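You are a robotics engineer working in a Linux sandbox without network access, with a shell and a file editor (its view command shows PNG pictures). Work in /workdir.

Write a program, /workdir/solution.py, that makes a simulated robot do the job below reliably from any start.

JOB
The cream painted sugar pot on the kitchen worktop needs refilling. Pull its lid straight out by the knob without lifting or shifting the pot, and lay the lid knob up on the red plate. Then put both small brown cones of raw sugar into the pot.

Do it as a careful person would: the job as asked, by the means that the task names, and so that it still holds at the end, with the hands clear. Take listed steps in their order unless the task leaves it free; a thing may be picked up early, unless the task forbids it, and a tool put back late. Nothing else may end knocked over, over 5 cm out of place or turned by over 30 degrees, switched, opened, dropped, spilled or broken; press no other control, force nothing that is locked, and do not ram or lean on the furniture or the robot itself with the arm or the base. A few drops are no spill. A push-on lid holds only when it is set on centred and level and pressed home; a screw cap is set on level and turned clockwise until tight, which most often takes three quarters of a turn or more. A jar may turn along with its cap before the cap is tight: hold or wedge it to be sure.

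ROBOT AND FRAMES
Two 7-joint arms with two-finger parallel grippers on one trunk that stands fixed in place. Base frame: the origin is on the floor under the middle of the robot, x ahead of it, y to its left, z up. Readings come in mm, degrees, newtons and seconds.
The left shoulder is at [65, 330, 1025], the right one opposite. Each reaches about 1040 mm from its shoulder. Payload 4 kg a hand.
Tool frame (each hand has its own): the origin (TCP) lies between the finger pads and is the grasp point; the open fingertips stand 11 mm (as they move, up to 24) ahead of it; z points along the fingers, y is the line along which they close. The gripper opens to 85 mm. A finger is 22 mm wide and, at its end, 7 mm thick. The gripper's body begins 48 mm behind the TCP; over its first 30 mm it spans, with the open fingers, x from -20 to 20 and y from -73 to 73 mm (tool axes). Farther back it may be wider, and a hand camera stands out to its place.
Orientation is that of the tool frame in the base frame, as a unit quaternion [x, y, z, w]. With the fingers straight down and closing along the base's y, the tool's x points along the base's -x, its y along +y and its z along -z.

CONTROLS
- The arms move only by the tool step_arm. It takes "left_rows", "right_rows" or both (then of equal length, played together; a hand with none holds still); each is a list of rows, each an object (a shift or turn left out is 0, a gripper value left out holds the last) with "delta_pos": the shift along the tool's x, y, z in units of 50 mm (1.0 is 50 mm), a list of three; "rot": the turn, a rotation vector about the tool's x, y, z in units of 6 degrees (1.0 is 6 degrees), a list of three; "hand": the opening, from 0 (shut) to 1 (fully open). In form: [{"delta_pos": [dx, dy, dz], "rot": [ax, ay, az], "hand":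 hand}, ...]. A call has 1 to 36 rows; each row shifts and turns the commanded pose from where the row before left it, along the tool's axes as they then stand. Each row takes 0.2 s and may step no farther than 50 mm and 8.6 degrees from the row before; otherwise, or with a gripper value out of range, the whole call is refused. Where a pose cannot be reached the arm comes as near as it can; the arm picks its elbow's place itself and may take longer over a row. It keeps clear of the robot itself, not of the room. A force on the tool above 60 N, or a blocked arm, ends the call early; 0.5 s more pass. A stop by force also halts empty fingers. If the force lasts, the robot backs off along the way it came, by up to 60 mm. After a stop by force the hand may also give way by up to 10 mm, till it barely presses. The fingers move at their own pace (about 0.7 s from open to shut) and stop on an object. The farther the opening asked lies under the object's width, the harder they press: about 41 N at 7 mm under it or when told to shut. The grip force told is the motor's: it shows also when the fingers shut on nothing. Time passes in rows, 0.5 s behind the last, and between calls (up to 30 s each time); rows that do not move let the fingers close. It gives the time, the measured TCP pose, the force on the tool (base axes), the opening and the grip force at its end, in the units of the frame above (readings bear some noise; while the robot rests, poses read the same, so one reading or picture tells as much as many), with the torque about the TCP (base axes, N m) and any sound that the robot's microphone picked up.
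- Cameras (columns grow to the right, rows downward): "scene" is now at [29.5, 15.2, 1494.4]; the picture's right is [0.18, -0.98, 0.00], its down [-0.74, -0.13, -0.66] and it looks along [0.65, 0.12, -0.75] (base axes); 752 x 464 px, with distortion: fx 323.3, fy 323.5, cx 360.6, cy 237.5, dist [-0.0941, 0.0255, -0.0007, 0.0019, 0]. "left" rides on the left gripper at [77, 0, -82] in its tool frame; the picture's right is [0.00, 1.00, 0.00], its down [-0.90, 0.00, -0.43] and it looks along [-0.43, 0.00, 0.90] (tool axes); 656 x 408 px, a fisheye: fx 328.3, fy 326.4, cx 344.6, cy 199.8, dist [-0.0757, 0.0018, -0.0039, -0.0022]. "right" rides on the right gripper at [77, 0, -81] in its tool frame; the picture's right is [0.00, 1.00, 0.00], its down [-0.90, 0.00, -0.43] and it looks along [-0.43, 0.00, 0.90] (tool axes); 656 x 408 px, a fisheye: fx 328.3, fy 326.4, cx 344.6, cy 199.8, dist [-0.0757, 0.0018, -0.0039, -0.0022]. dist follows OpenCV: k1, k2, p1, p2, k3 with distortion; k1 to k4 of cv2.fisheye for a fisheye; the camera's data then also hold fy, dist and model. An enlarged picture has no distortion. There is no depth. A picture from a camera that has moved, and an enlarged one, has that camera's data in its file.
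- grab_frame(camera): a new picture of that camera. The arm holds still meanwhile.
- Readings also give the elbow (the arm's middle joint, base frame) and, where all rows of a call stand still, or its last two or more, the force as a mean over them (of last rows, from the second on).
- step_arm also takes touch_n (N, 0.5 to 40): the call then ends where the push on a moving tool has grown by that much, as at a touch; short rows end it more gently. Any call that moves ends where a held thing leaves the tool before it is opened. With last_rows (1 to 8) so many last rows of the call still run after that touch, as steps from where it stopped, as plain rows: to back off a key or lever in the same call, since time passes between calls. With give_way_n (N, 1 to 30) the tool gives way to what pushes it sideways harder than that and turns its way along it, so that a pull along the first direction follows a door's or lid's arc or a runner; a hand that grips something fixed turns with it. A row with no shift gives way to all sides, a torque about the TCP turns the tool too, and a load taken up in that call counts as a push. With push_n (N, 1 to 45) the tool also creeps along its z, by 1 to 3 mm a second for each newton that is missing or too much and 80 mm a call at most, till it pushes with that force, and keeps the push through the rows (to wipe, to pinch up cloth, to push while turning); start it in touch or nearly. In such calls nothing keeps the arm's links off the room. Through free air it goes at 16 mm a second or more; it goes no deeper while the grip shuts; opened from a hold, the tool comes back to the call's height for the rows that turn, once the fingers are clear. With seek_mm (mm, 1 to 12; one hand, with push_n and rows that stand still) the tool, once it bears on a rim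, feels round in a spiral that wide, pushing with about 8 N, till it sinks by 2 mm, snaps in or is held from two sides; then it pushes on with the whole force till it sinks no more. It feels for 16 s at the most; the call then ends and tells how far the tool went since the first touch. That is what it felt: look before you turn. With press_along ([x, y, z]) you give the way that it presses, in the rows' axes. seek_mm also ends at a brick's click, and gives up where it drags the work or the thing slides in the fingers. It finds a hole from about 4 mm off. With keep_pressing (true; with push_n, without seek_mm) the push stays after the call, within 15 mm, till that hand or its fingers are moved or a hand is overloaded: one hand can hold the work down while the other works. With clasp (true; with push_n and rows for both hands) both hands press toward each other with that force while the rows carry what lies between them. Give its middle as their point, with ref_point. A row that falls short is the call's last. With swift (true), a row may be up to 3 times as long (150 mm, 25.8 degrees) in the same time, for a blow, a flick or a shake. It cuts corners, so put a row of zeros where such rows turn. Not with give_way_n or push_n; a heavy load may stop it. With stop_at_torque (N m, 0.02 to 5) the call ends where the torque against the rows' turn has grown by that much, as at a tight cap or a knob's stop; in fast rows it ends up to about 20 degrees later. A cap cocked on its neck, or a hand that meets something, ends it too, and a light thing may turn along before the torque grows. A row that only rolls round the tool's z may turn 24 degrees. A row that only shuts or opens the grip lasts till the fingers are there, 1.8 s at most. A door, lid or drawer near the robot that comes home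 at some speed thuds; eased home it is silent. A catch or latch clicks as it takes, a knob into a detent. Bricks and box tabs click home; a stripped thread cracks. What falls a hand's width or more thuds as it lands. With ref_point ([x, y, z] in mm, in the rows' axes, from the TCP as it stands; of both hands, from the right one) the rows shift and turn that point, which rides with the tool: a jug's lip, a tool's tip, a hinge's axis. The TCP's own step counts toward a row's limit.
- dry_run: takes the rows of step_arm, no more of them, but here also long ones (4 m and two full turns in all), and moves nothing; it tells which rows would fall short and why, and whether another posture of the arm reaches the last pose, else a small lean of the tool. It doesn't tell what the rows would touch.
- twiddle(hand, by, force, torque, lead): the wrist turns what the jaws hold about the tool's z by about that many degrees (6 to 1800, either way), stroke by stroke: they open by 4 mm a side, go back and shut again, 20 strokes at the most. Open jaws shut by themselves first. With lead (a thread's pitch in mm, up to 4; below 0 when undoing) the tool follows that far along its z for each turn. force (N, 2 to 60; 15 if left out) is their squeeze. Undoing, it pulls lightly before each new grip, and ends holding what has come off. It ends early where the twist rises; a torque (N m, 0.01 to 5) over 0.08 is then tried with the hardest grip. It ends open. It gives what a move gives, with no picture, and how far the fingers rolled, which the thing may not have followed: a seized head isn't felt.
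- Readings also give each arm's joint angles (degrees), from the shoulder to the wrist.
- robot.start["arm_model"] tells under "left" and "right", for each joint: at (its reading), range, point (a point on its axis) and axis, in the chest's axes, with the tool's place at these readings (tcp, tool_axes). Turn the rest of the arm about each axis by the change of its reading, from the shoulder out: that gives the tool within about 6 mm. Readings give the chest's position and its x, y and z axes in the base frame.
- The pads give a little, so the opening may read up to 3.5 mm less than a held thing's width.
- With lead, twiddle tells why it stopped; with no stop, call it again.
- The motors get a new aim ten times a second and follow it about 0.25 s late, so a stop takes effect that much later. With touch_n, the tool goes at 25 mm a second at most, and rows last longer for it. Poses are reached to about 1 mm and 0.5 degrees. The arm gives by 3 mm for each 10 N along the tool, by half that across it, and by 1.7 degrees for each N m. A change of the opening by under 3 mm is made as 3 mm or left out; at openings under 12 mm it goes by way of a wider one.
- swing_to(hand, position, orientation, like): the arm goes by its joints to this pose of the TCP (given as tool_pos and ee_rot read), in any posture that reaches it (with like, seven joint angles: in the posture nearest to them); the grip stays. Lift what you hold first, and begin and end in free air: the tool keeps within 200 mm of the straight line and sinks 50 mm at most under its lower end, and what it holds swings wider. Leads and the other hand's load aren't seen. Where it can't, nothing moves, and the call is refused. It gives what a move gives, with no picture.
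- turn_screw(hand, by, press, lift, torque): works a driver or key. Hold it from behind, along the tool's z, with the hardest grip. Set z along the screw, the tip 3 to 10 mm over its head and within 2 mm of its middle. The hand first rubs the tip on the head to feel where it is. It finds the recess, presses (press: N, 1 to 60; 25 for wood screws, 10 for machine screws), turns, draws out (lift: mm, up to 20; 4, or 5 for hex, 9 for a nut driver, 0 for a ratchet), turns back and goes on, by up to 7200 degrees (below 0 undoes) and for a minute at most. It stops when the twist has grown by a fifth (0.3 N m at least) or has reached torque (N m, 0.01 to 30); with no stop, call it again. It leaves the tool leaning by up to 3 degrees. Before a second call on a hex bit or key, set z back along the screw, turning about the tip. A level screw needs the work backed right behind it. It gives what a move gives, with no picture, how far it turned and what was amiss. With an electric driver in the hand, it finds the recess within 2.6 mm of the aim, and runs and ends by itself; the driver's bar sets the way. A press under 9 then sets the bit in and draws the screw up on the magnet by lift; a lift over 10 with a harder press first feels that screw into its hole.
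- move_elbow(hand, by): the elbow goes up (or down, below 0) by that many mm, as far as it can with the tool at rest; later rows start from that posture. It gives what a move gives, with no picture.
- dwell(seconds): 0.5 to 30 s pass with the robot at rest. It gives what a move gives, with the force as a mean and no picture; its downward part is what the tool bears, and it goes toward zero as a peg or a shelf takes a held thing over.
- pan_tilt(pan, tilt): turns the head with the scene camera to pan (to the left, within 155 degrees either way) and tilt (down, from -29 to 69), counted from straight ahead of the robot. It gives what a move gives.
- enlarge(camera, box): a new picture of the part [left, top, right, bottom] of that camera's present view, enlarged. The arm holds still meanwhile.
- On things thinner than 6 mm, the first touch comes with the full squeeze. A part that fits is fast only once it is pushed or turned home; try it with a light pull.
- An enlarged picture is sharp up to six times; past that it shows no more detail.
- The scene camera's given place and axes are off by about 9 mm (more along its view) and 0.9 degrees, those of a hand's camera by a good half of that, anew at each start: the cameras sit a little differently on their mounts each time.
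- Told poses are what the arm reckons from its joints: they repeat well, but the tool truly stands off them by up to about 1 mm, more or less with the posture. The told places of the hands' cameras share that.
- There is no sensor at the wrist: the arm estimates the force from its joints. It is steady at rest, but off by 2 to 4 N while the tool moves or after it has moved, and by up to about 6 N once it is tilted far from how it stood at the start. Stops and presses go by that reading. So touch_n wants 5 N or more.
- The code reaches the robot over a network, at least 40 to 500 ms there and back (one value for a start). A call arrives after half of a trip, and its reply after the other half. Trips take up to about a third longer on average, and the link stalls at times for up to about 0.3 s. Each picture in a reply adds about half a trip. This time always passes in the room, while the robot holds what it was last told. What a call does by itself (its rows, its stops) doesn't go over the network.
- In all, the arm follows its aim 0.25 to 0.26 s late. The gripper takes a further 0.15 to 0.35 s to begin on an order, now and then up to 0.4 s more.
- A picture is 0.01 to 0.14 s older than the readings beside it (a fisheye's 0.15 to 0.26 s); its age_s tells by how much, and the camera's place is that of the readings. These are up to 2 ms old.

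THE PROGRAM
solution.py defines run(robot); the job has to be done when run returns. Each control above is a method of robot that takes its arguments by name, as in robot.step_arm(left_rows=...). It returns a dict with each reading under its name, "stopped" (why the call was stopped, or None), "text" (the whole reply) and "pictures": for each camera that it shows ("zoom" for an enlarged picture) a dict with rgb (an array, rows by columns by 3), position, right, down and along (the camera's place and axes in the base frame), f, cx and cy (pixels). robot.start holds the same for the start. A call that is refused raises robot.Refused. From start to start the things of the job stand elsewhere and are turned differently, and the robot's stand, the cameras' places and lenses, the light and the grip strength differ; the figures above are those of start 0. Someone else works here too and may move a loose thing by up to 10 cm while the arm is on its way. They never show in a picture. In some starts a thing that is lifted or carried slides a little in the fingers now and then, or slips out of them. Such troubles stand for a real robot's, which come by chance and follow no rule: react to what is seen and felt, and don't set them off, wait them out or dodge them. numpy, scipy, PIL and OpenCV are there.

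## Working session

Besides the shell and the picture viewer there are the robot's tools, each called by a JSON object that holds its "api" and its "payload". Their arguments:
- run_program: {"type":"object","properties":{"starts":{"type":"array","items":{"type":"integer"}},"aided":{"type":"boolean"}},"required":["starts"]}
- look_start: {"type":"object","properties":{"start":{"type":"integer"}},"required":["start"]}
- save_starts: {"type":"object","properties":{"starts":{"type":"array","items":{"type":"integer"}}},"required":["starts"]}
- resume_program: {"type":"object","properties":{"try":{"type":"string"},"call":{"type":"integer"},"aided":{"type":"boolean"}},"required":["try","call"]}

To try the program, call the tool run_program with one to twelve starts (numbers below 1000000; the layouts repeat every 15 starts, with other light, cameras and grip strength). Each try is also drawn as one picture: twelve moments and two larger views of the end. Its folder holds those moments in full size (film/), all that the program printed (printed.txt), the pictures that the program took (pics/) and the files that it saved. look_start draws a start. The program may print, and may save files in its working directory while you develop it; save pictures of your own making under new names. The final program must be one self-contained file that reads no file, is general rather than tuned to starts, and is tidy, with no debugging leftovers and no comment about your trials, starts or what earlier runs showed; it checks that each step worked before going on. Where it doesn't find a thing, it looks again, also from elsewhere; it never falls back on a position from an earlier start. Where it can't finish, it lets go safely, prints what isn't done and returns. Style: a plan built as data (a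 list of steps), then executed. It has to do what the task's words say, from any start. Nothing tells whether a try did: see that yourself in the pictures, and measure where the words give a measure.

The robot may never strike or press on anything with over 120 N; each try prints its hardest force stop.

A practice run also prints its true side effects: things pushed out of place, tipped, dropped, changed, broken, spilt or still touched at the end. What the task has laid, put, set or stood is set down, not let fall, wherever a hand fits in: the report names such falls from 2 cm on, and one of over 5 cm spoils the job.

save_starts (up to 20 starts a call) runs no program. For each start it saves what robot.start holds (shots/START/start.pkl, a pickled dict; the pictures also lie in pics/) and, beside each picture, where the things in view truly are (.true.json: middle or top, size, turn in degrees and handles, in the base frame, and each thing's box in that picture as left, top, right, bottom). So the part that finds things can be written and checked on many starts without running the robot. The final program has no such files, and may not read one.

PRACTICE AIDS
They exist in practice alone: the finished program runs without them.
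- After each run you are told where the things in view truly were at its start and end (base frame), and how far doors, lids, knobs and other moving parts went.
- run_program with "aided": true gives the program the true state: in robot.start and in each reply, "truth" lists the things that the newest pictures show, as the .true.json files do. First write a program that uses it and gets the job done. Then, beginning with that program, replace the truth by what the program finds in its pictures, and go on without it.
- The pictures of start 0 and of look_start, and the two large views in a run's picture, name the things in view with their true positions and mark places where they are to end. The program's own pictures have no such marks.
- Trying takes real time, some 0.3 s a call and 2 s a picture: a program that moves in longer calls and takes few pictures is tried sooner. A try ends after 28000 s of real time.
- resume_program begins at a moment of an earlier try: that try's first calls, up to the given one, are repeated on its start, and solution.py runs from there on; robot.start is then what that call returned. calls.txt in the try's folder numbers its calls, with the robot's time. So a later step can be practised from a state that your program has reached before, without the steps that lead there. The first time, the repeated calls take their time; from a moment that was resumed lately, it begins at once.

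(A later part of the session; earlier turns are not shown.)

```bash
cd /workdir/dev; cat p2_do.py
```

```text
# ---------------------------------------------------------------- moving

Pose = namedtuple('Pose', 'pos rot')
# An upright cylinder that the hand keeps away from.
Obstacle = namedtuple('Obstacle', 'centre radius top')


class Trouble(Exception):
    """An action did not work."""


class NoRoom(Trouble):
    """The hand cannot get at a thing."""


class Slipped(Trouble):
    """The held thing has left the fingers."""


class Lost(Trouble):
    """A thing is not to be seen from anywhere."""


def leaning(azimuth, lean):
    """Fingers down and tipped by lean toward azimuth, with the camera on that side."""
    return Rotation.from_euler('ZYZ', [azimuth, 180 - lean, 180], degrees=True)


def squared(azimuth, lean, jaws):
    """Fingers down and tipped by lean toward azimuth, closing as nearly along jaws as that allows."""
    z = leaning(azimuth, lean).apply(UP)
    y = unit(jaws - (jaws @ z) * z)
    return Rotation.from_matrix(np.c_[np.cross(y, z), y, z])


def tips_at(point, rot):
    return Pose(point - rot.apply([0, 0, TIP]), rot)


def backed(pose, by):
    return Pose(pose.pos - pose.rot.apply([0, 0, by]), pose.rot)


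def raised(pose, by):
    return Pose(pose.pos + by * UP, pose.rot)


def alike(a, b):
    return np.linalg.norm(a.pos - b.pos) < 25 and (a.rot.inv() * b.rot).magnitude() < 0.3


def between(start, end, step, turn):
    """Evenly spaced poses after start up to end, no more than step and turn apart."""
    shift, twist = end.pos - start.pos, (start.rot.inv() * end.rot).as_rotvec()
    count = max(1, math.ceil(np.linalg.norm(shift) / step), math.ceil(math.degrees(np.linalg.norm(twist)) / turn))
    return [Pose(start.pos + shift * share, start.rot * Rotation.from_rotvec(twist * share))
            for share in np.arange(1, count + 1) / count]


def trace(start, stops, step, turn=6):
    poses = [start]
    for stop in stops:
        poses += between(poses[-1], stop, step, turn)
    return poses


def hand_hull(opening):
    """Points all over fingers, gripper body, camera and wrist in the tool frame."""
    half = opening / 2
    fingers = [(11, half + 7, 23), (11, half + 10, 11), (11, half + 14, 0), (14, half + 31, -26)]
    body = [(14, 68, -48), (14, 68, -66), (14, 68, -85), (40, 30, -110), (36, 32, -130), (33, 33, -150),
            (33, 33, -175), (33, 33, -200), (38, 38, -225), (40, 40, -250), (40, 40, -275), (40, 40, -300)]
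    camera = [(62, 17, -84), (95, 17, -72), (105, 17, -105), (88, 47, -150), (-60, 17, -115)]
    points = [(x * side, y * across, z) for x, y, z in fingers for side, across in lattice([-1, 1], [-1, 1])]
    across = np.linspace(-1, 1, 7)
    points += [(x * side, y * share, z) for x, y, z in body for side, share in lattice([-1, 1], across)]
    return np.array(points + [(x, y * share, z) for x, y, z in camera for share in across])


def gaps(poses, hull, obstacles):
    """For each obstacle, how near the hull comes to it in any of the poses."""
    points = np.concatenate([pose.pos + pose.rot.apply(hull) for pose in poses])
    return np.array([np.maximum(np.hypot(*(points[:, :2] - centre[:2]).T) - radius, points[:, 2] - top).min()
                     for centre, radius, top in obstacles])


def exits(pose, other):
    """Ways up from a pose toward another: none, straight up with or without turning, or backward."""
    yield []
    for height in (WORKTOP + 110, WORKTOP + 165):
        rise = height - pose.pos[2]
        if rise > 10:
            yield from ([Pose(pose.pos + rise * UP, other.rot)], [raised(pose, rise)], [backed(pose, 1.1 * rise)])


def ways(start, goal):
    """Lists of poses to pass between start and goal, the plainest first."""
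    ends = [(out, into) for out in exits(start, goal) for into in exits(goal, start)]
    ends.sort(key=lambda end: len(end[0] + end[1]))
    yield from (out + into for out, into in ends)
    middle = at((start.pos + goal.pos) / 2, WORKTOP + 165)
    for detour, angle in lattice([60, 120], np.arange(0, 360, 45)):
        for (out, into), rot in itertools.product(ends[:13], (start.rot, goal.rot)):
            yield out + [Pose(middle + detour * heading(angle), rot)] + into


class Arm:
    """One arm with its gripper and its hand camera."""

    def __init__(self, robot, side):
        self.robot, self.side, self.shoulder = robot, side, SHOULDERS[side]
        self.mount = CAMERA
        self.holding = False
        self.read(robot.start)
        fingers = self.pose.pos + self.pose.rot.apply(lattice([14], np.r_[-64:-49, 50:65], np.arange(-50, -33)))
        self.gains = white_balance(Picture(robot.start['pictures'][side]).colours(fingers), FINGER_TINT)

    def read(self, reply):
        self.pose = Pose(np.array(reply[self.side + '_tool_pos'], float),
                         Rotation.from_quat(reply[self.side + '_ee_rot']))
        self.width = reply[self.side + '_width']

    def play(self, rows, **options):
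        """Play rows; tell whether a touch ended them, and raise Trouble at any other stop."""
        for first in range(0, len(rows), 36):
            reply = self.robot.step_arm(**{self.side + '_rows': rows[first:first + 36]}, **options)
            self.read(reply)
            stopped = reply['stopped']
            if self.holding and (self.width < 4 or 'left the tool' in (stopped or '')):
                self.release(20)
                raise Slipped('it slipped out of the fingers')
            if stopped and 'as much as was asked' in stopped:
                return True
            if stopped:
                raise Trouble(stopped)
        return False

    def rows(self, stops, step):
        """The rows that lead through the stops, and one more in which the arm comes to rest."""
        poses = trace(self.pose, stops, step)
        return [{'delta_pos': (a.rot.inv().apply(b.pos - a.pos) / 50).tolist(),
                 'rot': ((a.rot.inv() * b.rot).as_rotvec(degrees=True) / 6).tolist()}
                for a, b in zip(poses, poses[1:] + poses[-1:])]

    def reaches(self, stops):
        rows = self.rows(stops, 30)
        return len(rows) > 36 or 'fall short' not in self.robot.dry_run(**{self.side + '_rows': rows})['text']

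    def move(self, *stops, step=30, opening=None, **options):
        rows = self.rows(stops, step)
        if opening is not None:
            rows[0]['hand'] = opening / FULL
        touched = self.play(rows, **options)
        if not touched and np.linalg.norm(self.pose.pos - stops[-1].pos) > 12:
            raise Trouble('the arm fell short of its aim')

    def ease(self, goal, slack):
        """Creep toward goal until within slack of it or held up by something; tell whether it got there."""
        for _ in range(4):
            before = self.pose.pos
            self.move(goal, step=4, touch_n=5)
            if np.linalg.norm(self.pose.pos - goal.pos) <= slack:
                return True
            if np.linalg.norm(self.pose.pos - before) < 2.5:
                break
        return False

    def swing(self, goal):
        """Go to a pose in free air, in a posture with the elbow up and the rolling joints far from their ends."""
        outward = bearing(goal.pos - self.shoulder) * (1 if self.side == 'left' else -1)
        reply = self.robot.swing_to(hand=self.side, position=goal.pos.tolist(), like=[0, -20, outward / 2, 100, 0, 60, 0],
                                    orientation=goal.rot.as_quat().tolist())
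        self.read(reply)
        if reply['stopped']:
            raise Trouble(reply['stopped'])

    def grip(self, least, most):
        self.play([{'hand': 0.0}])
        if not least <= self.width <= most:
            self.release(AJAR)
            raise Trouble('the fingers did not get a proper hold')
        self.holding = True

    def release(self, opening):
        self.holding = False
        self.play([{'hand': opening / FULL}])

    def park(self):
        self.move(Pose(np.array([320.0, self.shoulder[1] * 0.9, max(self.pose.pos[2], WORKTOP + 290)]), self.pose.rot))

    def eye(self):
        return self.pose.pos + self.pose.rot.apply(self.mount)

    def look(self):
        return Picture(self.robot.grab_frame(camera=self.side)['pictures'][self.side], self.gains, self.eye())

    def close_up(self, picture, centre, reach):
        """An enlargement of what lies within reach of centre in the present picture, or None if out of view."""
        pixels = picture.project(centre + reach * np.array([heading(angle) for angle in range(0, 360, 30)]))
        size = picture.rgb.shape[1::-1]
        low, high = np.clip(pixels.min(0), 0, size), np.clip(pixels.max(0), 0, size)
        if (high - low).min() < 50:
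            return None
        data = self.robot.enlarge(camera=self.side, box=[int(v) for v in (*low, *high)])['pictures']['zoom']
        shrink = max(1.0, 0.5 * data['f'] / np.linalg.norm(centre - self.eye()))
        return Picture(data, self.gains, self.eye(), shrink)

    def strain(self, pose):
        """By how much a pose overstretches or cramps the arm, or takes the wrist too near the wall cabinet."""
        wrist = pose.pos + pose.rot.apply(WRIST)
        reach = np.linalg.norm(wrist - self.shoulder)
        return max(0, reach - 710) + max(0, 300 - reach) / 2 + max(0, wrist[2] - HEADROOM)


# ---------------------------------------------------------------- the job

def knob_up(lid):
    return lid[5] > 0.5


def lid_grip(lid, azimuth, lean):
    """The tool pose that pinches the knob of a lid in the given pose."""
    tilt = Rotation.from_rotvec(unit(np.cross(UP, lid[3:])) * math.acos(min(1.0, lid[5])))
    height = 25.4 + 11 * math.sin(math.radians(max(lean, 35)))
    return tips_at(lid[:3] + tilt.apply(height * UP + 6 * heading(azimuth)), tilt * leaning(azimuth, lean))


def rim_grip(lid, azimuth, lean, side):
    """The tool pose that pinches an overturned lid by its rim, with the knob on that side of the tool's y."""
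    axis, rot = lid[3:], squared(azimuth, lean, side * lid[3:])
    fingers = rot.apply(UP)
    return tips_at(lid[:3] + 29 * unit((fingers @ axis) * axis - fingers) + 5 * axis, rot)


def cone_grip(cone, azimuth, lean, quarters):
    """The tool pose that pinches a cone; on a lying one the jaws stand that many quarter turns off its axis."""
    rot = leaning(azimuth, lean)
    if cone[5] > 0.7:
        return tips_at(cone[:3] + 1.5 * UP, rot)
    if cone[5] < -0.7:
        return tips_at(cone[:3] + 18 * UP + rot.apply([0, 0, 15]), rot)
    rot = squared(azimuth, lean, heading(bearing(cone[3:]) + 90 * quarters))
    x, y, z = rot.as_matrix()[2]
    depth = max(0.0, 11.3 - 11 * abs(x) - 30 * abs(y))
    return tips_at(cone[:3] + rot.apply([0, 0, depth / -z]), rot)


class Job:
    """What is known of the things, and the actions of the plan."""

    def __init__(self, robot):
        self.robot = robot
        self.arms = {side: Arm(robot, side) for side in SHOULDERS}
        self.arm = None
        self.pot = self.plate = self.lid = None
        self.clutter = []
        self.cones = []         # matches of the cones known to be on the worktop
        self.visits = []        # places at which a cone has been sought from close by
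        self.botched = []       # tool poses at which a pinch has failed
        self.cones_left = 2
        self.sugar_seen = 0     # brown area in the pot's mouth at the last look
        self.load = None        # hull of the held thing in the tool frame
        self.taken_at = None    # tool pose at which it was taken
        self.grip_lean = None

    # ------------------------------------------------------------ places and ways

    def centre(self):
        return np.mean([place for place in (self.pot, self.plate) if place is not None], axis=0)

    def ground(self, point):
        return WORKTOP + 6 if apart(point, self.plate) < 75 else WORKTOP

    def pieces(self):
        """The middles of the pieces in which the worktop is searched, the one before the pot first."""
        azimuth = bearing(self.pot - self.arm.shoulder)
        return [self.pot - near * heading(azimuth) + aside * heading(azimuth + 90)
                for aside in (0, 200, -200) for near in (170, 370, -30)]

    def obstacles(self, but=()):
        things = {'clutter': self.clutter, 'cones': [Obstacle(pose, 19, pose[2] + 18) for pose, _ in self.cones]}
        if self.pot is not None:
            things['pot'] = [Obstacle(self.pot, 52, WORKTOP + 65), Obstacle(self.pot, 45, RIM)]
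        if self.plate is not None:
            things['plate'] = [Obstacle(self.plate, 100, WORKTOP + 17)]
        if self.lid is not None and not self.arm.holding:
            rim = self.lid[2] + 14 + 26 * math.hypot(self.lid[3], self.lid[4])
            things['lid'] = [Obstacle(self.lid, 45, rim), Obstacle(self.lid, 25, self.lid[2] + 40)]
        return [obstacle for name, group in things.items() if name not in but for obstacle in group]

    def hull(self):
        return np.r_[hand_hull(self.arm.width), self.load] if self.arm.holding else hand_hull(AJAR)

    def choose(self, point, pose_for, leans, but=(), kinds=(0,), cost=lambda pose: 0, run_up=45):
        """The (azimuth, lean, kind) with which pose_for gives the roomiest and easiest pose near point."""
        ahead, hull, obstacles = bearing(point[:3] - self.arm.shoulder), hand_hull(AJAR), self.obstacles(but)
        options = []
        for turn, lean, kind in lattice(np.arange(-90, 91, 10), leans, kinds):
            pose = pose_for(ahead + turn, lean, kind)
            way_in = [backed(pose, run_up), backed(pose, run_up / 2), pose]
            room, strain = gaps(way_in, hull, obstacles).min(initial=99), max(map(self.arm.strain, way_in))
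            effort = 0.3 * abs(turn) + abs(lean - leans[0]) + cost(pose)
            effort += 5 * strain + 2 * max(0, 25 - room) + 10 * max(0, 6 - room)
            effort += 50 * sum(alike(pose, other) for other in self.botched)
            if room > -6 and effort < 600:
                options.append((effort, (ahead + turn, lean, kind), way_in))
        if not options:
            raise NoRoom('there is no room for the hand')
        options.sort(key=lambda option: option[0])
        refused = []
        for _, way, way_in in options:
            if len(refused) < 6 and not any(alike(way_in[-1], other) for other in refused):
                if self.arm.reaches(way_in):
                    return way
                refused.append(way_in[-1])
        return options[0][1]

    def travel(self, goal, preferred=(), opening=None):
        """Go to goal by the first way that keeps well clear of the things, else by the one with the most room."""
        start, hull, obstacles = self.arm.pose, self.hull(), self.obstacles()
        wanted = np.minimum(15, gaps([start, goal], hull, obstacles) - 2)
        strain = max(20, self.arm.strain(start), self.arm.strain(goal))
        best, least_lack = None, math.inf
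        for way in itertools.chain(preferred, ways(start, goal)):
            if all(self.arm.strain(pose) <= strain for pose in way):
                room = gaps(trace(start, [*way, goal], 10), hull, obstacles)
< truncated lines 329-457 >
...     return lid
            before = picture
        raise Lost('the lid is nowhere to be seen')

    def see_lid(self):
        """Find the lid from close by, looking for it from farther off where it is not there."""
        for _ in range(4):
            height = max(self.lid[2] + 78, WORKTOP + 150) if knob_up(self.lid) else WORKTOP + 165
            pictures = [self.hover(self.lid, 65, height, (32, 36, 40), aside)
                        for aside in ((0,) if knob_up(self.lid) else (50, -50))]
            lid = self.match_lid(pictures, self.lid[:3], 140)
            moved = math.inf if lid is None else apart(lid, self.lid)
            self.lid = self.spot_lid() if lid is None else lid
            if moved < 30:
                return pictures[-1]
        raise Trouble('the lid does not stay in its place')

    def tip_lid(self):
        """Push an overturned lid over its knob, so that its raised edge comes to the near side."""
        origin, axis = self.lid[:3], self.lid[3:]
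        ahead = unit(at(axis, 0) + 0.1 * unit(at(origin - self.arm.shoulder, 0)))
        pivot = origin + 40 * axis - 8.85 * unit(np.cross(np.cross(axis, ahead + UP), axis))

        def stroke(azimuth, lean, _):
            rot = squared(azimuth, lean, np.cross(ahead, UP))
            return [tips_at(pivot + along * ahead + up * UP, rot) for along, up in ((-18, 70), (46, 47), (66, 30))]
        way = self.choose(origin, lambda *way: stroke(*way)[-1], (32, 26, 38), ['lid', 'plate'],
                          cost=lambda pose: 150 * (0.6 - pose.rot.apply(UP) @ ahead))
        start, *ends = stroke(*way)
        self.travel(backed(start, 25), opening=30)
        for pose in (start, *ends):
            if not self.arm.ease(pose, 3):
                break
        self.lid = np.r_[origin + 58 * ahead, axis * [-1, -1, 1]]
        self.arm.move(backed(self.arm.pose, 70), step=12)

    def turn_lid(self):
        """Take an overturned lid by its raised rim, roll it over and lay it in the plate, far edge first."""
        lid, hull = self.lid, hand_hull(AJAR)

        def awkward(pose):
            camera, _, fingers = pose.rot.as_matrix().T
            misfit = abs(fingers @ lid[3:])
            if misfit > 0.36 or (pose.pos + pose.rot.apply(hull))[:, 2].min() < WORKTOP + 20:
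                return math.inf
            return 150 * misfit + 30 * (1 - camera @ leaning(bearing(lid[:3] - self.arm.shoulder), 45).apply([1, 0, 0]))
        way = self.choose(lid, lambda *way: rim_grip(lid, *way), (44, 28, 36, 52, 60), ['lid'], (1, -1), awkward)
        pose, side = rim_grip(lid, *way), way[2]
        self.travel(backed(pose, 45), [[raised(backed(pose, 45), 70)]], opening=AJAR)
        self.pinch(pose, lid, LID, (7, 26))
        self.arm.move(backed(pose, 45), step=6)

        def laying(azimuth, lean, _):
            rot = squared(azimuth, lean, side * UP)
            far_edge = self.plate + 6 * UP + 44 * heading(azimuth)
            return tips_at(far_edge + rot.apply([0, 5 * side, -74]), rot)
        ahead = bearing(self.plate - self.arm.shoulder)
        upright = tips_at(self.plate + 125 * UP - 30 * heading(ahead), leaning(ahead, 42))
        self.travel(upright, [[Pose(at(self.arm.pose.pos, upright.pos[2]), pose.rot)]])
        rest = laying(*self.choose(self.plate, laying, (52, 47), ['plate']))
        self.travel(raised(rest, 22), [[raised(rest, 55)]])
        self.arm.ease(raised(rest, -12), 1)
        self.arm.release(AJAR)
        self.lid = np.r_[self.plate + 6 * UP, UP]
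        self.arm.move(backed(self.arm.pose, 35), step=5)
        self.arm.move(raised(backed(self.arm.pose, 10), 70))

    def right_lid(self):
        """Bring a lid that has fallen on its head knob up again."""
        for _ in range(6):
            if knob_up(self.lid):
                return
            try:
                self.turn_lid()
            except NoRoom:
                if self.arm.holding:
                    raise
                self.tip_lid()
            self.see_lid()
        raise Trouble('the lid still lies on its head')

    def take_lid(self):
        if self.lid[2] > WORKTOP + 80 and apart(self.lid, self.pot) > 25:
            self.pot = at(self.lid, WORKTOP)
        but = ['lid', 'pot'] if self.lid[2] > WORKTOP + 60 else ['lid', 'plate']
        azimuth, lean, _ = self.choose(self.lid, lambda a, l, _: lid_grip(self.lid, a, l), (31, 35, 39, 44, 49), but)
        self.travel(backed(lid_grip(self.lid, azimuth, lean), 28))
        lid = self.match_lid([self.arm.look()], self.lid[:3], 14)
        if lid is None or apart(lid, self.lid) > 5:
            raise Trouble('the lid has moved')
        self.lid, self.grip_lean = lid, lean
        self.pinch(lid_grip(lid, azimuth, lean), lid, LID, (18, 26))
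        self.arm.move(raised(self.arm.pose, 26), step=6)

    def lay_lid(self):
        def resting():
            lid = np.r_[self.plate + 6 * UP, UP]
            way = self.choose(lid, lambda a, l, _: lid_grip(lid, a, l), (self.grip_lean,), ['plate'])
            return lid_grip(lid, *way[:2])
        try:
            for _ in range(3):
                start, above = self.arm.pose, raised(resting(), 30)
                clear = Pose(start.pos + 110 * unit(at(above.pos - start.pos, 0)), above.rot)
                self.travel(above, [[clear]] if start.pos[2] > WORKTOP + 120 else [])
                plate = self.relocate(PLATE, self.plate)
                moved, self.plate = apart(plate, self.plate), plate
                if moved < 8 and self.arm.pose.pos[2] < above.pos[2] + 10:
                    break
            else:
                raise Trouble('the plate does not stay in its place')
            rest = resting()
            self.arm.move(raised(rest, 18), step=8)
            self.arm.ease(raised(rest, -6), 10)
        except Slipped:
            below = self.arm.pose.pos
            self.lid = np.r_[at(below, RIM if apart(below, self.pot) < 45 else self.ground(below)), UP]
            raise
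        if self.arm.pose.pos[2] > rest.pos[2] + 14:
            raise Trouble('the lid met something above the plate')
        self.arm.release(AJAR)
        self.lid = np.r_[self.plate + 6 * UP, UP]
        self.arm.move(backed(self.arm.pose, 35), step=10)

    def lid_is_laid(self):
        plate = find([self.see_lid()], PLATE, self.plate, 130)
        self.plate = self.plate if plate is None else plate
        level = self.lid[5] > math.cos(math.radians(8)) and self.lid[2] < WORKTOP + 20
        return plate is not None and level and apart(self.lid, plate) < 25

    def check_lid(self):
        if not self.lid_is_laid():
            raise Trouble('the lid does not lie level in the plate')

    def keep_lid(self):
        if not self.lid_is_laid():
            self.right_lid()
            self.take_lid()
            self.lay_lid()
            self.check_lid()

    # ------------------------------------------------------------ the cones

    def scan(self, picture, centre, reach):
        """The cones that lie free within reach of centre, from an enlargement of the present picture."""
        near = self.arm.close_up(picture, at(centre, WORKTOP + 18), reach + 28)
        if near is None:
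            return []

        def free(cone):
            return (min(apart(cone, self.pot), apart(near.in_line(cone, RIM), self.pot)) > 40
                    and apart(cone, self.arm.shoulder) < apart(self.pot, self.arm.shoulder) + 120
                    and all(apart(cone, thing.centre) > 0.7 * thing.radius for thing in self.clutter))
        return [match for match in find_cones(near, centre, reach, self.ground(centre)) if free(match.pose)]

    def visited(self, cone):
        return sum(apart(cone.pose, place) < 30 for place in self.visits)

    def doubt(self, cone):
        return max(0, 0.42 - cone.score + 0.04 * self.visited(cone))

    def look_for_cones(self):
        """Search the worktop piece by piece until the cones that are still out are known."""
        def all_known():
            return sum(self.doubt(cone) == 0 for cone in self.cones) >= self.cones_left
        if all_known():
            return
        for picture in self.viewpoints():
            for piece in self.pieces():
                if picture.sample(picture.mask(OCHRE), picture.project(patch(piece))).mean() > 0.1:
                    self.cones = best_apart(self.cones + self.scan(picture, piece, 142), CONE)
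                if all_known():
                    return
        if not self.cones:
            raise Lost('no cone is in sight')

    def cone_pinch(self, cone):
        """The tool pose at which to pinch a cone."""
        if abs(cone[5]) > 0.7:
            return cone_grip(cone, *self.choose(cone, lambda *way: cone_grip(cone, *way), (25, 18, 12, 32, 38, 45)))

        def awkward(pose):
            camera, jaws, _ = pose.rot.as_matrix().T
            twist = 1 - unit(at(camera, 0)) @ unit(at(cone[:3] - self.arm.shoulder, 0))
            return 30 * twist + 25 * abs(jaws @ cone[3:]) + 250 * abs(jaws[2])
        way = self.choose(cone, lambda *way: cone_grip(cone, *way), (15, 8, 0, 22, 30, 38), (), range(4), awkward)
        return cone_grip(cone, *way)

    def take_cone(self):
        """Look at a cone from above, then again from just behind the pinch, and take it."""
        self.cones.sort(key=lambda cone: (self.doubt(cone), apart(cone.pose, self.pot)))
        expected = self.cones.pop(0)
        aside = (0, 45, -45)[self.visited(expected) % 3]
        self.visits.append(expected.pose)
        seen = self.scan(self.hover(expected.pose, 65, WORKTOP + 150, (25, 30, 35), aside), expected.pose, 125)
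        if not seen:
            raise Trouble('the cone is not where it was')
        cone = min(seen, key=lambda match: (self.doubt(match) > 0, apart(match.pose, expected.pose))).pose
        self.cones = [other for other in best_apart(self.cones + seen, CONE) if apart(other.pose, cone) > 24]
        for _ in range(3):
            pose = self.cone_pinch(cone)
            endwise = abs(pose.rot.apply([0, 1, 0]) @ cone[3:]) > 0.7
            self.travel(backed(pose, 45), opening=AJAR + 7 * endwise)
            seen = self.scan(self.arm.look(), cone, 20)
            if not seen:
                break
            before, cone = cone, seen[0].pose
            if apart(cone, before) < 4 and cone[3:] @ before[3:] > 0.97:
                self.pinch(Pose(pose.pos + cone[:3] - before[:3], pose.rot), cone, CONE, (20, 40))
                self.arm.move(raised(self.arm.pose, 18), step=6)
                return
        raise Trouble('the cone has moved')

    def carry_cone(self):
        """Carry the cone low to the pot, lift it over the rim and lower it into the neck."""
        def entry(azimuth, lean, _=0):
            return Pose(self.pot + 87 * UP, leaning(azimuth, lean))
        for _ in range(3):
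            azimuth, lean, _ = self.choose(self.pot, entry, (25, 30, 35), ['pot'])
            start, rot = self.arm.pose.pos, leaning(azimuth, lean)
            above = Pose(at(self.pot - 24 * heading(azimuth), WORKTOP + 150), rot)
            outward = unit(at(start - self.pot, 0))
            foot = at(self.pot + min(115, apart(start, self.pot)) * outward, start[2] + 5)
            low = [[Pose(foot, turned), Pose(at(crest, above.pos[2]), turned)]
                   for turned in (rot, self.arm.pose.rot) for crest in (self.pot + 70 * outward, foot)]
            self.travel(above, low if start[2] < WORKTOP + 100 else [])
            pot = self.relocate(OPEN_POT, self.pot)
            moved, self.pot = apart(pot, self.pot), pot
            if moved < 6 and np.linalg.norm(self.arm.pose.pos - above.pos) < 15:
                break
        else:
            raise Trouble('the pot does not stay in its place')
        neck = entry(azimuth, lean)
        self.arm.move(backed(neck, 55), step=12)
        self.arm.ease(backed(neck, 30), 3)
        if not self.arm.ease(backed(neck, 1.5 * max(0, self.arm.width - 28) - 1), 16):
            self.arm.move(backed(neck, 70), step=10)
            raise Trouble('the cone did not go into the pot')

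    def put_cone(self):
        try:
            self.carry_cone()
            self.arm.release(self.arm.width + 4.5)
        except Slipped:
            if self.arm.pose.pos[2] < RIM - 20:
                raise

    def check_pot(self):
        """Draw the fingers out of the pot and see that it holds more sugar than before."""
        self.arm.move(backed(self.arm.pose, max(1, WORKTOP + 135 - self.arm.pose.pos[2])), step=10)
        picture = self.hover(self.pot, 50, WORKTOP + 152, (25, 30, 35))
        pot = find([picture], OPEN_POT, self.pot, 130)
        if pot is None:
            raise Trouble('the pot is out of sight')
        self.pot = pot
        area = sugar_area(self.arm.close_up(picture, pot + 90 * UP, 50), pot)
        if area < self.sugar_seen + 60:
            raise Trouble('no new cone shows in the pot')
        self.sugar_seen, self.cones_left = area, self.cones_left - 1

    def withdraw(self):
        if self.arm is not None:
            self.let_go()
            self.travel(self.viewpoint(0), opening=FULL)


# ---------------------------------------------------------------- the plan

# A step's actions run in order; after trouble the hand lets go safely and the step begins anew.
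Step = namedtuple('Step', 'name actions tries')
CONE_ACTIONS = [Job.look_for_cones, Job.take_cone, Job.put_cone, Job.check_pot]
PLAN = [
    Step('find the pot and the plate', [Job.find_work, Job.survey], 2),
    Step('lay the lid on the plate', [Job.see_lid, Job.right_lid, Job.take_lid, Job.lay_lid, Job.check_lid], 8),
    Step('put the first cone into the pot', CONE_ACTIONS, 10),
    Step('put the second cone into the pot', CONE_ACTIONS, 10),
    Step('see that the lid still lies on the plate', [Job.keep_lid], 3),
    Step('take the hand clear', [Job.withdraw], 2),
]


def attempt(job, name, actions):
    """Run actions in order; give the trouble that ended them, or None."""
    try:
        for action in actions:
            action(job)
    except (Trouble, job.robot.Refused) as trouble:
        print(f'{name}: {trouble}')
        return trouble
    return None


def carry_out(job, step):
    """Try a step until it works, its tries are spent or its thing has twice been sought in vain."""
    troubles = []
    while len(troubles) < step.tries and sum(isinstance(trouble, Lost) for trouble in troubles) < 2:
        troubles.append(attempt(job, step.name, [Job.let_go, *step.actions] if troubles else step.actions))
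        if troubles[-1] is None:
            return True
    return False


def run(robot):
    job = Job(robot)
    for index, step in enumerate(PLAN):
        if not carry_out(job, step):
            attempt(job, 'take the hand clear', [Job.withdraw])
            print('Not done:', '; '.join(step.name for step in PLAN[index:]))
            return
    print('Done: the lid lies on the plate and both cones are in the pot.')
```

```bash
cd /workdir/dev; sed -n 318,462p p2_do.py
```

```text
        return options[0][1]

    def travel(self, goal, preferred=(), opening=None):
        """Go to goal by the first way that keeps well clear of the things, else by the one with the most room."""
        start, hull, obstacles = self.arm.pose, self.hull(), self.obstacles()
        wanted = np.minimum(15, gaps([start, goal], hull, obstacles) - 2)
        strain = max(20, self.arm.strain(start), self.arm.strain(goal))
        best, least_lack = None, math.inf
        for way in itertools.chain(preferred, ways(start, goal)):
            if all(self.arm.strain(pose) <= strain for pose in way):
                room = gaps(trace(start, [*way, goal], 10), hull, obstacles)
                lack = (wanted - room).max(initial=0)
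                if lack < least_lack and all(room > np.minimum(wanted - 2, 4)):
                    best, least_lack = way, lack
                if least_lack == 0:
                    break
        if best is None:
            raise Trouble('there is no clear way for the hand')
        self.arm.move(*best, goal, step=20 if self.arm.holding else 30, opening=opening)

    def viewpoint(self, aside, tip_down=0):
        """A pose high before the worktop from which the hand camera overlooks it."""
        azimuth, far = bearing(self.centre() - self.arm.shoulder), apart(self.centre(), self.arm.shoulder)
        out = max(far - 290, 290)
        rot = leaning(azimuth, np.clip(25.5 + math.degrees(math.atan2(far - 150 - out, 390)), 22, 45) - tip_down)
        eye = at(self.arm.shoulder + out * heading(azimuth) + aside * heading(azimuth + 90), WORKTOP + 390)
        return Pose(eye - rot.apply(CAMERA), rot)

    def viewpoints(self):
        """Take the hand to one overlooking pose after another, and give the picture from each."""
        for aside, tip_down in ((70, 0), (-70, 0), (0, 15), (170, 0), (-170, 0)):
            self.travel(self.viewpoint(aside, tip_down), opening=None if self.arm.holding else FULL)
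            yield self.arm.look()

    def hover(self, point, behind, height, leans, aside=0):
        """Take the hand to a pose behind and above point, from which its camera looks down on it."""
        def pose_for(azimuth, lean, _):
            place = at(point, height) - behind * heading(azimuth) + aside * heading(azimuth + 90)
            return Pose(place, leaning(azimuth, lean))
        self.travel(pose_for(*self.choose(point, pose_for, leans, ['lid', 'pot'], run_up=10)), opening=AJAR)
        return self.arm.look()

    def relocate(self, shape, place):
        """Where a thing that stood at place is now: seen from here, else from the overlooking poses."""
        found = find([self.arm.look()], shape, place, 130)
        if found is not None:
            return found
        for picture in self.viewpoints():
            found = find([picture], shape, place, 250)
            if found is not None:
                return found
        raise Trouble('the pot or the plate is out of sight')

    # ------------------------------------------------------------ finding the work

    def find_work(self):
        """Find pot or plate with the head camera, and pick the arm on that side."""
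        pan, tilt = self.robot.start['head pan, tilt']
        scene = self.robot.start['pictures']['scene']
        gains = white_balance(Picture(scene).smooth, ROOM_TINT)
        for turn in (0, 40, -40, 80, -80, None):
            pictures, ahead = [Picture(scene, gains)], np.array([400.0, 0, 0])
            self.pot, self.plate = find(pictures, SHUT_POT, ahead, 1000), find(pictures, PLATE, ahead, 1000)
            if self.pot is not None or self.plate is not None:
                break
            if turn is None:
                raise Trouble('neither pot nor plate is in sight')
            for arm in self.arms.values():
                arm.park()
            self.robot.pan_tilt(pan=pan + turn, tilt=tilt)
            scene = self.robot.grab_frame(camera='scene')['pictures']['scene']
        arm, spare = sorted(self.arms.values(), key=lambda arm: apart(arm.shoulder, self.centre()))
        spare.park()
        self.arm = arm
        arm.swing(self.viewpoint(70))

    def survey(self):
        """Place the hand camera by the fingers in its pictures, then find pot, plate and the tall things."""
        shots = []
        for picture in self.viewpoints():
            shots.append((picture, self.arm.pose))
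            mount = camera_mount([(picture, pose.rot) for picture, pose in shots]) if len(shots) > 1 else None
            if mount is None:
                continue
            self.arm.mount = mount
            for picture, pose in shots:
                picture.eye = pose.pos + pose.rot.apply(mount)
            pictures = [picture for picture, _ in shots]
            pot, plate = (find(pictures, shape, self.centre(), 400) for shape in (SHUT_POT, PLATE))
            if pot is None or plate is None:
                continue
            self.pot, self.plate, self.lid = pot, plate, np.r_[pot + 92 * UP, UP]
            tall = [(find(pictures, shape, pot, 500), radius, WORKTOP + height)
                    for shape, radius, height in ((TUB, 79, 162), (BOTTLE, 52, 275))]
            self.clutter = [Obstacle(*thing) for thing in tall if thing[0] is not None]
            self.arm.gains *= white_balance(picture.colours(patch(self.pieces()[0])), WORKTOP_TINT)
            return
        raise Trouble('pot and plate were not both found')

    # ------------------------------------------------------------ taking hold

    def pinch(self, pose, thing, shape, widths):
        """Close in on a thing from just above it and grip it."""
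        self.botched.append(pose)
        if not self.arm.ease(pose, 3):
            raise Trouble('the fingers met something on the way down')
        self.arm.grip(*widths)
        self.botched.pop()
        rims, _ = spokes(thing[None], self.arm.eye(), 12)
        points = np.concatenate([thing[:3] + h * thing[3:] + r * rims[0] for r, h, _ in shape.profile])
        self.load, self.taken_at = pose.rot.inv().apply(points - pose.pos), pose

    def let_go(self):
        """Set down whatever is held, where it was taken, and draw the hand back from the things."""
        if self.arm is None:
            return
        if self.arm.holding:
            self.travel(raised(self.taken_at, 25))
            self.arm.ease(Pose(at(self.taken_at.pos, WORKTOP + TIP), self.taken_at.rot), 1)
            self.arm.release(AJAR)
        if self.arm.pose.pos[2] < WORKTOP + 145:
            self.arm.move(backed(self.arm.pose, 45), step=12)

    # ------------------------------------------------------------ the lid

    def match_lid(self, pictures, centre, reach):
        """The lid's pose in the pictures, or None; a level lid is fitted at the height of what bears it."""
        lid = find_lid(pictures, centre, reach, [self.pot] + [thing.centre for thing in self.clutter])
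        if lid is None or lid[5] < math.cos(math.radians(4)):
            return lid
        support = RIM if lid[2] > WORKTOP + 50 else self.ground(lid)
        return refine(pictures, LID, np.r_[pictures[0].in_line(lid, support), UP]).pose

    def spot_lid(self):
        """Look for the lid all over the worktop, in pairs of overlooking pictures."""
        before = None
        for picture in self.viewpoints():
            lid = None if before is None else self.match_lid([before, picture], self.centre(), 380)
            if lid is not None:
                return lid
            before = picture
        raise Lost('the lid is nowhere to be seen')

    def see_lid(self):
        """Find the lid from close by, looking for it from farther off where it is not there."""
```

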